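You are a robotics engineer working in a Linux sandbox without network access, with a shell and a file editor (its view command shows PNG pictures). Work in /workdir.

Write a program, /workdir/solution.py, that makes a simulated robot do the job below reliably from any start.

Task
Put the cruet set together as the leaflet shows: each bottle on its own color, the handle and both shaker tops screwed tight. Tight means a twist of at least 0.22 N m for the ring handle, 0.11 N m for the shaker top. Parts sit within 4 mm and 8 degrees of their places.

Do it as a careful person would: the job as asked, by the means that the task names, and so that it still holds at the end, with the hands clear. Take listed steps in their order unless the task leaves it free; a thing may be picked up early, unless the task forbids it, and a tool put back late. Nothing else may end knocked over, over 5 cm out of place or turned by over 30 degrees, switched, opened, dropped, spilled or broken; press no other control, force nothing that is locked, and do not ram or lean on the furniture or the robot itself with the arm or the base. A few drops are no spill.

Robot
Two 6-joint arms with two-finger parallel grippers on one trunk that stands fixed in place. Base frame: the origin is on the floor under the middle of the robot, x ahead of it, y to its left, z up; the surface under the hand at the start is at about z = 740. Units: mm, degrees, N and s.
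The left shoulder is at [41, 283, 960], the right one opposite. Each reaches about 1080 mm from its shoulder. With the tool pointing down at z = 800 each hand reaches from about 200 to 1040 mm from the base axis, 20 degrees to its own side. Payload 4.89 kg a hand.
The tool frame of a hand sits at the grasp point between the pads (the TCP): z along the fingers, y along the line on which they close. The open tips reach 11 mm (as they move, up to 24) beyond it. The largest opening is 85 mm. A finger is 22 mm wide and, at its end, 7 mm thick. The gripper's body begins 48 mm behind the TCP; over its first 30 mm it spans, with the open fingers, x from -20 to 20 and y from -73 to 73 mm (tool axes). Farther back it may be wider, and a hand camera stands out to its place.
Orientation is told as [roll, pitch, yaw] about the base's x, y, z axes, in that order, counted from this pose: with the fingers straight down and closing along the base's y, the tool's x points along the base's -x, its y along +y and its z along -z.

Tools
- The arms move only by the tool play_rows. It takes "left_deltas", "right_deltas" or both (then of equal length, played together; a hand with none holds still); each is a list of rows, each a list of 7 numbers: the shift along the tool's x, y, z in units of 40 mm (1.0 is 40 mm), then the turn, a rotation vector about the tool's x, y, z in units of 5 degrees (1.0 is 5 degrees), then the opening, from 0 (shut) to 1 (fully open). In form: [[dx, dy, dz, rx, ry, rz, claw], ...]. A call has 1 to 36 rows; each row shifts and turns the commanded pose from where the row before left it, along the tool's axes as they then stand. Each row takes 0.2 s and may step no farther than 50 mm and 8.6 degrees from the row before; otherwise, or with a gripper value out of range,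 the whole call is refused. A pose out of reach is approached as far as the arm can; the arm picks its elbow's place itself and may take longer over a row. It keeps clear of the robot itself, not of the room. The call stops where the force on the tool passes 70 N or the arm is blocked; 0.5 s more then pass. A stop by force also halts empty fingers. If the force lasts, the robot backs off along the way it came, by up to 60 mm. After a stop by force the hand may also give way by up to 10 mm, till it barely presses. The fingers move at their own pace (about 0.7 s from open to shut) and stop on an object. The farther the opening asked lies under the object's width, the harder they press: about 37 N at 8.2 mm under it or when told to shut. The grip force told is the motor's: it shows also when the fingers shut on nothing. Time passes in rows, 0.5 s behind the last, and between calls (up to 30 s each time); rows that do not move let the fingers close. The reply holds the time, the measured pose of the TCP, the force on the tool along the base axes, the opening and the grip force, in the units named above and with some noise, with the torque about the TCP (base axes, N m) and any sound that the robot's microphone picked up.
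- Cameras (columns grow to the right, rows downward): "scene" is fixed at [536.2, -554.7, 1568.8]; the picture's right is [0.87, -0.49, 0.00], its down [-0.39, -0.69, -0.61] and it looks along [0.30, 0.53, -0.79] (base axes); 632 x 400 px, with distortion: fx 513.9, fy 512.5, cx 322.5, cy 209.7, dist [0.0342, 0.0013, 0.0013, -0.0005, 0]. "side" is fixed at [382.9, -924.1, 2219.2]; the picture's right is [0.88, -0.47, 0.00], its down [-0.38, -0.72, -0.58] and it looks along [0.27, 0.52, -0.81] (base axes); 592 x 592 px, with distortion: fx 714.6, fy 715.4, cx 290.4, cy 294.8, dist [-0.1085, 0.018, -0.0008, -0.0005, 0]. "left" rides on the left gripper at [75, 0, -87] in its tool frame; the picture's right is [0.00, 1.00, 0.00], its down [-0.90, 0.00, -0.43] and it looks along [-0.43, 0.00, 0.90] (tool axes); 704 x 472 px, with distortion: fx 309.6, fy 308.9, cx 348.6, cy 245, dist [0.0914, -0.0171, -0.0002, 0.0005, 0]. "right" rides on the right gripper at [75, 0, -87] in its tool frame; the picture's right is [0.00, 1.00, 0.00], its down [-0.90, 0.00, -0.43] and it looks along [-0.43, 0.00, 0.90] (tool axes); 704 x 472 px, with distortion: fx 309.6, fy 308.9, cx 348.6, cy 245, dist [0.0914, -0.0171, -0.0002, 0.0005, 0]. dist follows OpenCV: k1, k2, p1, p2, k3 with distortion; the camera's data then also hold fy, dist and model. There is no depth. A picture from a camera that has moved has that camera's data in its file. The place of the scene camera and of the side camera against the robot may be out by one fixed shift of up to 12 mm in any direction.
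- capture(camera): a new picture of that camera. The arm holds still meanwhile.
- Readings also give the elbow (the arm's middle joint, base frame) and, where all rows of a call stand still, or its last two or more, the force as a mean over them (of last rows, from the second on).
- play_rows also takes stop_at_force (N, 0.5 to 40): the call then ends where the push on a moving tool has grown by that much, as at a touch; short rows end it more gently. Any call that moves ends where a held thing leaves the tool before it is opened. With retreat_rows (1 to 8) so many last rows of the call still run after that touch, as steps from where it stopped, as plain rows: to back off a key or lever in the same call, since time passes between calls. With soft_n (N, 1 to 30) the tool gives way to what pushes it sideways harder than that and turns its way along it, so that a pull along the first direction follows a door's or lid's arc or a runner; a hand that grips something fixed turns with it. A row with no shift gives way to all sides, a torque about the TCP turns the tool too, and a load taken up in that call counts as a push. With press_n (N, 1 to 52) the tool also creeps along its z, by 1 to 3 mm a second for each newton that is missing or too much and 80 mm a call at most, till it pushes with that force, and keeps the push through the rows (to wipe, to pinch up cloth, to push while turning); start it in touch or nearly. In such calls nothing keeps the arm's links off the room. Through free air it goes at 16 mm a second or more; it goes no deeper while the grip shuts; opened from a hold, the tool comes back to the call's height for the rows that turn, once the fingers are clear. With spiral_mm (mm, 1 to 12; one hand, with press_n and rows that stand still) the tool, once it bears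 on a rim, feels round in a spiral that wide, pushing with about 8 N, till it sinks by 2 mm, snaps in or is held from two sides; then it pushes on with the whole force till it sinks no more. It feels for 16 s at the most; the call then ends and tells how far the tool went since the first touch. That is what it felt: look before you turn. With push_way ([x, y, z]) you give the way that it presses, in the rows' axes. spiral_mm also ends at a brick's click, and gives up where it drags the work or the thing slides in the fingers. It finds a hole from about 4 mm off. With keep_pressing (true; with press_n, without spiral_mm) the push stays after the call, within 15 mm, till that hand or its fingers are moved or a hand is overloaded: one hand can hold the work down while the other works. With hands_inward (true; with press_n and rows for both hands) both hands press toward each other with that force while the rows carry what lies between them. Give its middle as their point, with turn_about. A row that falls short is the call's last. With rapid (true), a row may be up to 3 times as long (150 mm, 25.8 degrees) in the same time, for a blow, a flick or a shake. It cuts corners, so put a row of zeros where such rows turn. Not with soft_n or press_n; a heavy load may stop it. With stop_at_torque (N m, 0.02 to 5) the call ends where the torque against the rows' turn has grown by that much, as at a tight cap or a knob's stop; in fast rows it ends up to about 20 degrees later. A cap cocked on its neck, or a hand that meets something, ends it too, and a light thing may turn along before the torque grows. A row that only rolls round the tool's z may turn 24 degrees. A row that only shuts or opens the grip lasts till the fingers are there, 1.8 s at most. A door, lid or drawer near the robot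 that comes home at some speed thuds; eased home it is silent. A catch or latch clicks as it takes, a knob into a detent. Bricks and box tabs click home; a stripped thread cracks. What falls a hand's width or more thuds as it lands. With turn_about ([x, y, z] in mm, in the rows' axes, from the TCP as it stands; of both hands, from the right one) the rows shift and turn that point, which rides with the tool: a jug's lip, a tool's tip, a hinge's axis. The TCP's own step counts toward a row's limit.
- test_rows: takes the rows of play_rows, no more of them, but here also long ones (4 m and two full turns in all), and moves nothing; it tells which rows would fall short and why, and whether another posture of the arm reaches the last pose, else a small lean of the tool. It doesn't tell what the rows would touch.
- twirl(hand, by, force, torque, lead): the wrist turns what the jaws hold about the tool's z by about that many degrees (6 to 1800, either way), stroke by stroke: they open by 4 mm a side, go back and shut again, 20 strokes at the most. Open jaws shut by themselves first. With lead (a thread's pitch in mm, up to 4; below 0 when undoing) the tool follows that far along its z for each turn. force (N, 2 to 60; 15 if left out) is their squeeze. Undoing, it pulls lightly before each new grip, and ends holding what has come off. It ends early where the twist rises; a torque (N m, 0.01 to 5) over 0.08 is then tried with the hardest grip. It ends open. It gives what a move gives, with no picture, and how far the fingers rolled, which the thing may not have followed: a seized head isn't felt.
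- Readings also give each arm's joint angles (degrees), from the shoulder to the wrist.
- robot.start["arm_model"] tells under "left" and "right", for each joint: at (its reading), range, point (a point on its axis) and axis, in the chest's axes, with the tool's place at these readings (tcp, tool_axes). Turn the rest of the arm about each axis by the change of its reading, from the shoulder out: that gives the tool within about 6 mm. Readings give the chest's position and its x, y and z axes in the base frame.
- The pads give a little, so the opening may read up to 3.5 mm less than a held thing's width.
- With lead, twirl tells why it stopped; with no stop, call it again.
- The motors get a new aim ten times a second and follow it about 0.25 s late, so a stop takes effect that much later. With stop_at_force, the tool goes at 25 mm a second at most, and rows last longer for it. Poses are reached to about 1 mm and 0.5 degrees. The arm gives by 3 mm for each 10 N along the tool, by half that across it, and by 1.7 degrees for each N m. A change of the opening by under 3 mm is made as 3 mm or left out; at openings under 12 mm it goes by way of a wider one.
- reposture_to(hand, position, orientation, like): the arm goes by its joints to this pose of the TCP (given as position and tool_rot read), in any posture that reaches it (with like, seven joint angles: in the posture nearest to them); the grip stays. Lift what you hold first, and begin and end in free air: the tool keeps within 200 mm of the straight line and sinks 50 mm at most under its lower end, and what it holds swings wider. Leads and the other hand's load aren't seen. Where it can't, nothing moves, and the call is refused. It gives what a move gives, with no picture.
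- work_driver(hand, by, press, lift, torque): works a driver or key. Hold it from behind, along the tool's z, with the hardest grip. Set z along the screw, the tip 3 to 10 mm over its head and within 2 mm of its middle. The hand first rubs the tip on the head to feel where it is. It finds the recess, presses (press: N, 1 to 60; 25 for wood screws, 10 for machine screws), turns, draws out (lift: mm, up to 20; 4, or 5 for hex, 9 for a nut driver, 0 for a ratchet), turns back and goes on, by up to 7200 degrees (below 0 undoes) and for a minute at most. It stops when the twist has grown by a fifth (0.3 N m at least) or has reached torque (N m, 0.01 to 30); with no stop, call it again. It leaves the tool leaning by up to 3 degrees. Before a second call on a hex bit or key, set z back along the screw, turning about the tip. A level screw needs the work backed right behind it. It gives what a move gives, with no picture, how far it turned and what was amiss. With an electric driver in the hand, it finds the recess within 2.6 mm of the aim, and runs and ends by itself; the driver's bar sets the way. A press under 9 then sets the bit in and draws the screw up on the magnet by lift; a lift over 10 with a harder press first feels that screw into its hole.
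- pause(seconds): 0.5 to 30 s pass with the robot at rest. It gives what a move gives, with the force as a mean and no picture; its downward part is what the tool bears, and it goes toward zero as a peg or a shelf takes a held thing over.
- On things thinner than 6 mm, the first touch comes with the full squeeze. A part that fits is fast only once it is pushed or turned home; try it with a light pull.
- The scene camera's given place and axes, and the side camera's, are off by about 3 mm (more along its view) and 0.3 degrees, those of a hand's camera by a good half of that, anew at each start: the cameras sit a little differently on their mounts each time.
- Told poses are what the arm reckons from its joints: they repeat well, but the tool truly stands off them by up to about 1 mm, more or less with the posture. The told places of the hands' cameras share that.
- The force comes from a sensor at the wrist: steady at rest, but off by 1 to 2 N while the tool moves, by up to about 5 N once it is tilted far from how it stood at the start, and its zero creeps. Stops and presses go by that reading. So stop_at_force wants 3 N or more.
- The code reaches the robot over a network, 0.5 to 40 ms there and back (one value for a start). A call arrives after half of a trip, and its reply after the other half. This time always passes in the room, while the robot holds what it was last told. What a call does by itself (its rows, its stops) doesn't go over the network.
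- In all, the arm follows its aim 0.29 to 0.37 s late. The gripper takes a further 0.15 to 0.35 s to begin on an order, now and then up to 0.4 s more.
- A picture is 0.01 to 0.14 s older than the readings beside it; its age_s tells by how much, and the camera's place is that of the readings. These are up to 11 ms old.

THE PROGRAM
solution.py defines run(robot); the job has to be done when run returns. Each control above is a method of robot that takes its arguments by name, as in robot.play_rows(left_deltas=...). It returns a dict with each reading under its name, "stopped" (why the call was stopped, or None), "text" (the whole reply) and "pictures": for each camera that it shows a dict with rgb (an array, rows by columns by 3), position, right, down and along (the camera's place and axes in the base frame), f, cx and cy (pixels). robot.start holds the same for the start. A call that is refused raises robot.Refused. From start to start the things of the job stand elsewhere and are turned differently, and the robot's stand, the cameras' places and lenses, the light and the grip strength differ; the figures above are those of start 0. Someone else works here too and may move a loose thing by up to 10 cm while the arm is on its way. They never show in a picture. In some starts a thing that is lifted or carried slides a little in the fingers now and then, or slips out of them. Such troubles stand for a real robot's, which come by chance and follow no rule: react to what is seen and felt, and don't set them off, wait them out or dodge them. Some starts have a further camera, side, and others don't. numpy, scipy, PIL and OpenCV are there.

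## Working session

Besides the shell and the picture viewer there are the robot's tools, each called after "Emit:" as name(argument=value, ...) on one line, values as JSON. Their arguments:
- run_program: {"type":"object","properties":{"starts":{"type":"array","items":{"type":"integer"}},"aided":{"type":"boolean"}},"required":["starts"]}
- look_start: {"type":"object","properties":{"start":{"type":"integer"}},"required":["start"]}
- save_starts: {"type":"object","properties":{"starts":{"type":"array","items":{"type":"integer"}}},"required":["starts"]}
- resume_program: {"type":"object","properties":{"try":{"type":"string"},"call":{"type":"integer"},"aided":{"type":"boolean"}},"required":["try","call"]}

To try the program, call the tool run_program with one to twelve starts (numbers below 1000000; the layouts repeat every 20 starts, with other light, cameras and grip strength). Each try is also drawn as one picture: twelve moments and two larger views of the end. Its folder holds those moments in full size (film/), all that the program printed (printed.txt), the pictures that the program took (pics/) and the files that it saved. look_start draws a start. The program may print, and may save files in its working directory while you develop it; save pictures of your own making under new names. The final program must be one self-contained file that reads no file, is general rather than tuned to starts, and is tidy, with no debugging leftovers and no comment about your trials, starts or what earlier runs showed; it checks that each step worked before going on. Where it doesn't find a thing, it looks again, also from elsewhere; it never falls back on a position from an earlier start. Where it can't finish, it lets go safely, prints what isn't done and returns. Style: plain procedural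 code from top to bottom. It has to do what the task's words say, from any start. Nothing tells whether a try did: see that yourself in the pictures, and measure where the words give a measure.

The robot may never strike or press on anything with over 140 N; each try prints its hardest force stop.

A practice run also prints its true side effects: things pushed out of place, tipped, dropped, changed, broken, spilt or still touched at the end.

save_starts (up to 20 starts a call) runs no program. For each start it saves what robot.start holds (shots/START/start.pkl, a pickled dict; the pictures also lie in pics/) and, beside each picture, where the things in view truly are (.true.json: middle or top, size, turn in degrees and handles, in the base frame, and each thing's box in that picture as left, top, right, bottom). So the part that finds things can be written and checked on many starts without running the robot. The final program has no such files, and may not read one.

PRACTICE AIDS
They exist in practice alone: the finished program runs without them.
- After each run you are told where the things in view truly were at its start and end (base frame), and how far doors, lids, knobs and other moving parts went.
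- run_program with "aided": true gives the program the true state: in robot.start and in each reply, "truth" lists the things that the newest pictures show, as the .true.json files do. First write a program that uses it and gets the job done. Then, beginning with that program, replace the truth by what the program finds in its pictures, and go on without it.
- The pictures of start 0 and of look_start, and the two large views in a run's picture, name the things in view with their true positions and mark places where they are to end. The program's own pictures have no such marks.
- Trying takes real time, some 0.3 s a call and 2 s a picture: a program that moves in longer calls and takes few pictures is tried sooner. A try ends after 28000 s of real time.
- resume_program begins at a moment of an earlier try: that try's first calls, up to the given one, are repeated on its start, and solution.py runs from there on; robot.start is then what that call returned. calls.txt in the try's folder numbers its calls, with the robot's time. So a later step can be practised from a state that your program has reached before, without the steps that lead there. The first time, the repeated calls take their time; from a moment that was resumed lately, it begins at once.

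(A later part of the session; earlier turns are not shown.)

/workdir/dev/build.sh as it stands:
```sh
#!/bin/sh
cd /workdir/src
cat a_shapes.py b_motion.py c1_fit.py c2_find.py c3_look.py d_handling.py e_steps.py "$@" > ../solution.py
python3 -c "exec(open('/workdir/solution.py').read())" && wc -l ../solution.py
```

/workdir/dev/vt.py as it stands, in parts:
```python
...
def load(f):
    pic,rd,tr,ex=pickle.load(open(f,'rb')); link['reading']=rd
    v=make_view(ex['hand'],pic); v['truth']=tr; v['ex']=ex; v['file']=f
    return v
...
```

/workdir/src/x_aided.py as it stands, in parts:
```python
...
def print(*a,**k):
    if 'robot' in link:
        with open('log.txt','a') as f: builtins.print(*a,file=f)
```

View /tmp/m.png

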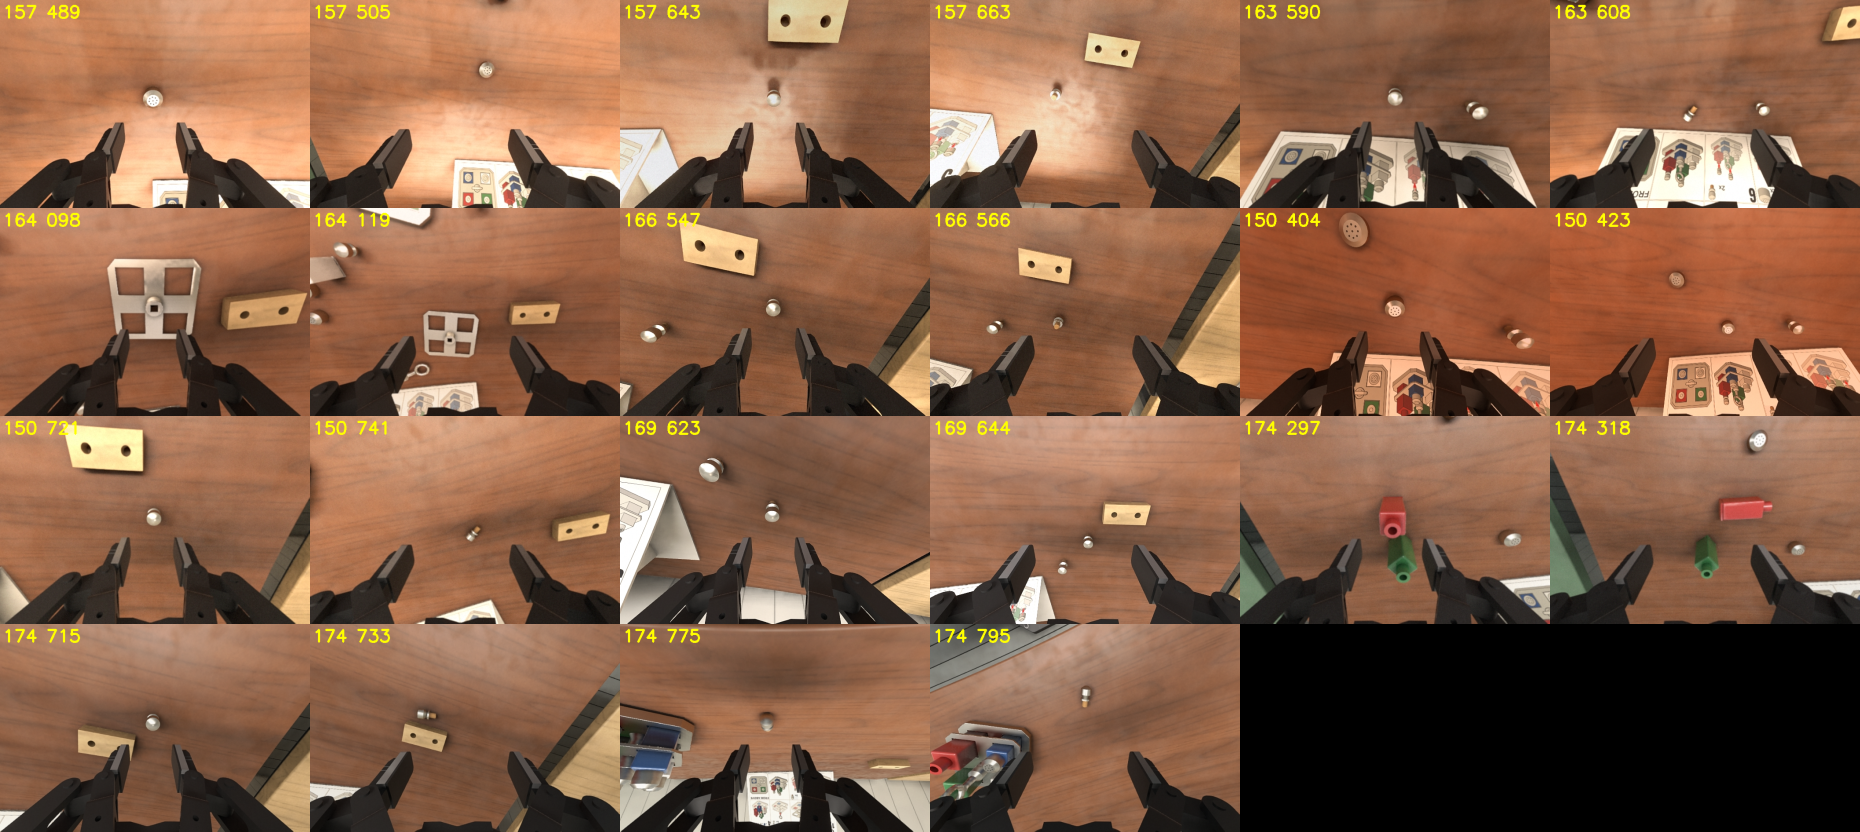

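View /tmp/m2.png

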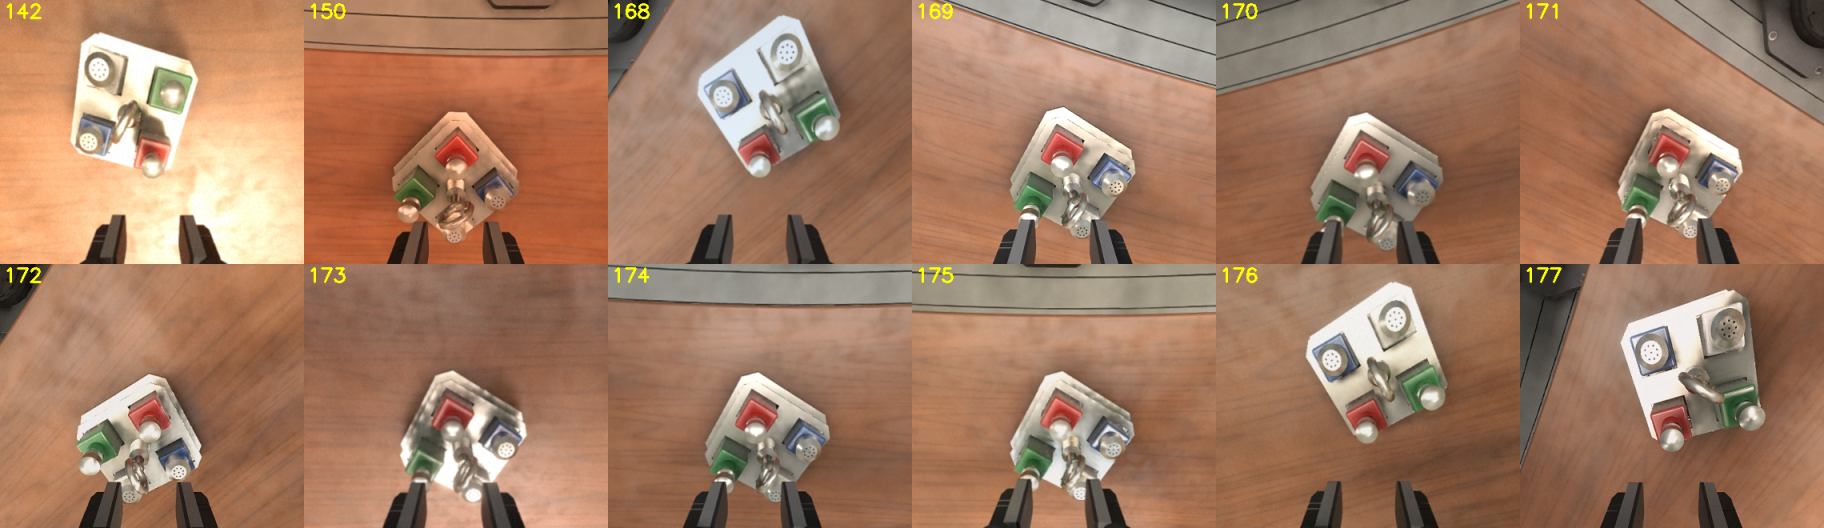

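```bash
cd /workdir/dev; python3 - <<'EOF'
import glob,json,os,numpy as np
def tcp(p): 
    x=-0.9026*np.array(p['down'])-0.4305*np.array(p['along']); z=-0.4305*np.array(p['down'])+0.9026*np.array(p['along'])
    return np.array(p['position'])-75*x+87*z
for b in ('023','027','036','038','039','040','043','044'):
  out=[]
  for run in sorted(glob.glob(f'/workdir/runs/{b}_start*')):
    fs=[f for f in sorted(glob.glob(run+'/pics/*.json')) if not os.path.basename(f).startswith('000') and 'true' not in f]
    P=[json.load(open(f)) for f in fs]; n=[int(os.path.basename(f).split('_')[0]) for f in fs]; c=0; k=8
    while k<len(P)-2:
        if n[k+2]-n[k]<=9 and all(935<tcp(p)[2]<1010 for p in P[k:k+3]) and np.dot(P[k]['right'],P[k+1]['right'])<0.5: c+=1; k+=3
        else: k+=1
    out.append(c)
  print(b,out,sum(c>0 for c in out),'/',len(out))
EOF
cd ..; dev/build.sh x_dev.py
```

```text
023 [1, 0, 0, 0, 4, 0, 1, 0, 0, 0, 0, 0] 3 / 12
027 [1, 13, 0, 1, 0, 2, 2, 1, 0, 0, 3, 0] 7 / 12
036 [1, 3, 1, 0, 0, 3, 0, 1, 0, 0, 2, 0] 6 / 12
038 [3, 0, 0, 1, 2, 0, 0, 0, 0, 0, 1, 0] 4 / 12
039 [0, 0, 1, 1, 1, 0, 0, 1] 4 / 8
040 [0, 1, 1, 0, 0, 1, 2, 2, 1, 0, 0, 1] 7 / 12
043 [0, 2, 0, 0, 0, 0, 0, 1, 1, 1, 1, 0] 5 / 12
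044 [0, 3, 1, 2, 2, 1, 0, 2, 4, 4, 1, 1] 10 / 12
1635 ../solution.py
```

Emit:
run_program(starts=[174,175,177], aided=true)

```text
start 174: the program ran to its end; ended at 1114 s after 673 calls; force stops 0; side effects: none; picture: runs/045_start174/film.png
truly, at the start (base frame, mm): cruet stand base middle [849.0, 65.0, 782.0], turned -174.0 degrees; bottle frame middle [628.0, 220.0, 750.0], turned -73.0 degrees; oil cruet middle [958.0, -273.0, 790.0], turned 38.0 degrees; cruet stopper middle [758.0, 517.0, 760.0], turned 49.0 degrees; vinegar cruet middle [879.0, -282.0, 790.0], turned 86.0 degrees; cruet stopper middle [815.0, 333.0, 760.0], turned 60.0 degrees; salt shaker middle [808.0, -118.0, 779.0], turned 29.0 degrees; pepper shaker middle [601.0, 57.0, 779.0], turned 78.0 degrees; ring handle middle [848.0, 244.0, 749.0], turned -93.0 degrees; shaker top middle [744.0, -190.0, 751.0], turned -65.0 degrees; shaker top middle [961.0, -61.0, 751.0], turned -41.0 degrees
truly, at the end (base frame, mm): cruet stand base middle [580.0, -139.0, 782.0], turned 150.0 degrees; bottle frame middle [580.0, -139.0, 800.0], turned 60.0 degrees; oil cruet middle [592.0, -186.0, 802.0], turned -120.0 degrees; cruet stopper middle [533.0, -152.0, 858.0], turned 21.0 degrees; vinegar cruet middle [532.0, -151.0, 802.0], turned 150.0 degrees; cruet stopper middle [593.0, -187.0, 859.0], turned -1.0 degrees; salt shaker middle [626.0, -126.0, 791.0], turned 57.0 degrees; pepper shaker middle [569.0, -93.0, 791.0], turned -30.0 degrees; ring handle middle [580.0, -139.0, 853.0], turned -42.0 degrees; shaker top middle [626.0, -126.0, 829.0], turned -68.0 degrees; shaker top middle [569.0, -93.0, 829.0], turned 45.0 degrees
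The cruet set is together.

start 175: the program ran to its end; ended at 1146 s after 722 calls; force stops 0; side effects: none; picture: runs/045_start175/film.png
truly, at the start (base frame, mm): cruet stand base middle [882.0, 59.0, 782.0], turned 168.0 degrees; bottle frame middle [625.0, 258.0, 750.0], turned 96.0 degrees; oil cruet middle [796.0, -229.0, 790.0], turned -70.0 degrees; cruet stopper middle [941.0, 409.0, 760.0], turned 115.0 degrees; vinegar cruet middle [902.0, -90.0, 790.0], turned 153.0 degrees; cruet stopper middle [845.0, 360.0, 760.0], turned 15.0 degrees; salt shaker middle [860.0, -267.0, 779.0], turned -93.0 degrees; pepper shaker middle [739.0, -47.0, 779.0], turned 65.0 degrees; ring handle middle [863.0, 254.0, 749.0], turned 33.0 degrees; shaker top middle [588.0, -147.0, 751.0], turned 82.0 degrees; shaker top middle [930.0, -179.0, 751.0], turned 49.0 degrees; stopper holder middle [820.0, 450.0, 751.0], turned -90.0 degrees
truly, at the end (base frame, mm): cruet stand base middle [571.0, 51.0, 782.0], turned 150.0 degrees; bottle frame middle [571.0, 51.0, 800.0], turned 60.0 degrees; oil cruet middle [583.0, 5.0, 802.0], turned -121.0 degrees; cruet stopper middle [583.0, 4.0, 858.0], turned 54.0 degrees; vinegar cruet middle [525.0, 38.0, 802.0], turned -121.0 degrees; cruet stopper middle [525.0, 38.0, 858.0], turned 13.0 degrees; salt shaker middle [618.0, 63.0, 791.0], turned -34.0 degrees; pepper shaker middle [558.0, 98.0, 791.0], turned 149.0 degrees; ring handle middle [571.0, 51.0, 853.0], turned 147.0 degrees; shaker top middle [618.0, 63.0, 829.0], turned 92.0 degrees; shaker top middle [558.0, 98.0, 829.0], turned 138.0 degrees
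The cruet set is together.

start 177: the program ran to its end; ended at 960 s after 599 calls; force stops 0; side effects: none; picture: runs/045_start177/film.png
truly, at the start (base frame, mm): cruet stand base middle [833.0, 105.0, 782.0], turned -90.0 degrees; bottle frame middle [719.0, 291.0, 750.0], turned 68.0 degrees; oil cruet middle [724.0, -228.0, 790.0], turned -31.0 degrees; cruet stopper middle [918.0, 416.0, 760.0], turned 166.0 degrees; vinegar cruet middle [670.0, 77.0, 790.0], turned -34.0 degrees; cruet stopper middle [795.0, 541.0, 760.0], turned 158.0 degrees; salt shaker middle [806.0, -51.0, 779.0], turned -103.0 degrees; pepper shaker middle [936.0, -43.0, 779.0], turned -126.0 degrees; ring handle middle [895.0, 307.0, 749.0], turned 142.0 degrees; shaker top middle [823.0, -204.0, 751.0], turned 54.0 degrees; shaker top middle [664.0, -34.0, 751.0], turned -156.0 degrees; stopper holder middle [820.0, 450.0, 751.0], turned -90.0 degrees
truly, at the end (base frame, mm): cruet stand base middle [571.0, -160.0, 782.0], turned -135.0 degrees; bottle frame middle [572.0, -160.0, 800.0], turned 45.0 degrees; oil cruet middle [619.0, -162.0, 802.0], turned 45.0 degrees; cruet stopper middle [570.0, -208.0, 858.0], turned 103.0 degrees; vinegar cruet middle [570.0, -207.0, 802.0], turned -135.0 degrees; cruet stopper middle [619.0, -162.0, 858.0], turned 114.0 degrees; salt shaker middle [572.0, -112.0, 791.0], turned -49.0 degrees; pepper shaker middle [523.0, -160.0, 791.0], turned -139.0 degrees; ring handle middle [571.0, -160.0, 853.0], turned -175.0 degrees; shaker top middle [572.0, -112.0, 829.0], turned 124.0 degrees; shaker top middle [523.0, -160.0, 829.0], turned -174.0 degrees
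The cruet set is together.
```

```bash
cd /workdir; cp bak/solution_043.py solution.py; md5sum solution.py; for r in runs/045_*; do echo == $r; grep -E -B3 "^[0-9]+ lose" $r/log.txt | grep -v look_at_stand | cut -c1-175; grep -E "^[0-9]+ screw" $r/log.txt | sed -E 's/\[.*, ([0-9.-]+)\]\)/... \1/' ; done
```

```text
fe10921e9653a86f68005961533d9a62  solution.py
== runs/045_start174
188      look_in_hand p22 frame 0.55 d [-0.1, -0.3, -0.3] [0.1, 0.0, -0.0] err[0.3, -0.8, -0.8] lean 0/0 0.55 0
195 touch_down ('frame', -0.5, [0.7, 0.2, 0.4]) 
199 put_down ('frame', True, [670.0, -340.0, 740.0], 0) 
199 lose ('frame', [670.0, -340.0, 740.0]) 
480 screw ('handle', True, 'stroke', 180.0, ... 0.43 
788 screw ('top1', True, 'stroke', 81.0, ... 0.28 
1000 screw ('top2', True, 'stroke', 87.0, ... 0.26 
== runs/045_start175
96 put_down ('base', True, [570.0, 50.0, 740.0], 0) 
102      calibrate p11 base 0.58 d [1.1, 3.7, -4.0] [0.1, -0.1, 0.1] err[-0.8, 1.8, -4.0] lean 0/0
107      calibrate p12 base 0.05 d [-2.8, -1.4, -0.5] [0.1, -0.0, 1.6] err[-89.8, -13.4, -0.5] lean 0/0
107 lose ('base', [570.0, 50.0, 740.0]) 
--
221 pick_up ('frame', 'left', True, 'tilt', 0, 'cost', 6.5, 'w', 24.8) 
223   !! left stopped in row 5 (left hand): the held thing left the tool; the comman [] [624.4, 255.5, 880.5] 0.0
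223 insert ('frame', False) 
223 lose ('frame', [624.0, 256.0, 880.0]) 
--
374      look_in_hand p39 handle 0.35 d [-0.0, -0.1, -1.5] [-0.3, -0.5, -0.0] err[2.4, -0.6, -5.4] lean 1/1 0.33 2
380 touch_down ('handle', -5.6, [0.2, -0.1, 0.9]) 
383 put_down ('handle', True, [650.0, 200.0, 740.0], 0) 
383 lose ('handle', [650.0, 200.0, 740.0]) 
--
671      look_in_hand p54 vinegar 0.47 d [-0.7, -1.5, 0.7] [-1.1, 0.2, 0.1] err[-2.1, 1.3, -1.7] lean 1/2 0.47 0
678 touch_down ('vinegar', -0.9, [1.6, -1.2, 0.0]) 
681 put_down ('vinegar', True, [670.0, -110.0, 740.0], 0) 
681 lose ('vinegar', [670.0, -110.0, 740.0]) 
562 screw ('handle', True, 'stroke', 180.0, ... 0.46 
888 screw ('top1', True, 'stroke', 81.0, ... 0.44 
1042 screw ('top2', True, 'stroke', 84.0, ... 0.36 
== runs/045_start177
442 screw ('handle', True, 'stroke', 180.0, ... 0.43 
728 screw ('top1', True, 'stroke', 72.0, ... 0.3 
854 screw ('top2', True, 'stroke', 81.0, ... 0.3 
```

```bash
cd /workdir && md5sum solution.py bak/solution_043.py && python3 -c "import ast;ast.parse(open('solution.py').read());print('parses')" && wc -l solution.py && grep -nE "open\(|truth|pickle|imwrite|np\.(load|save)|imread" solution.py | head
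```

```text
fe10921e9653a86f68005961533d9a62  solution.py
fe10921e9653a86f68005961533d9a62  bak/solution_043.py
parses
1541 solution.py
```

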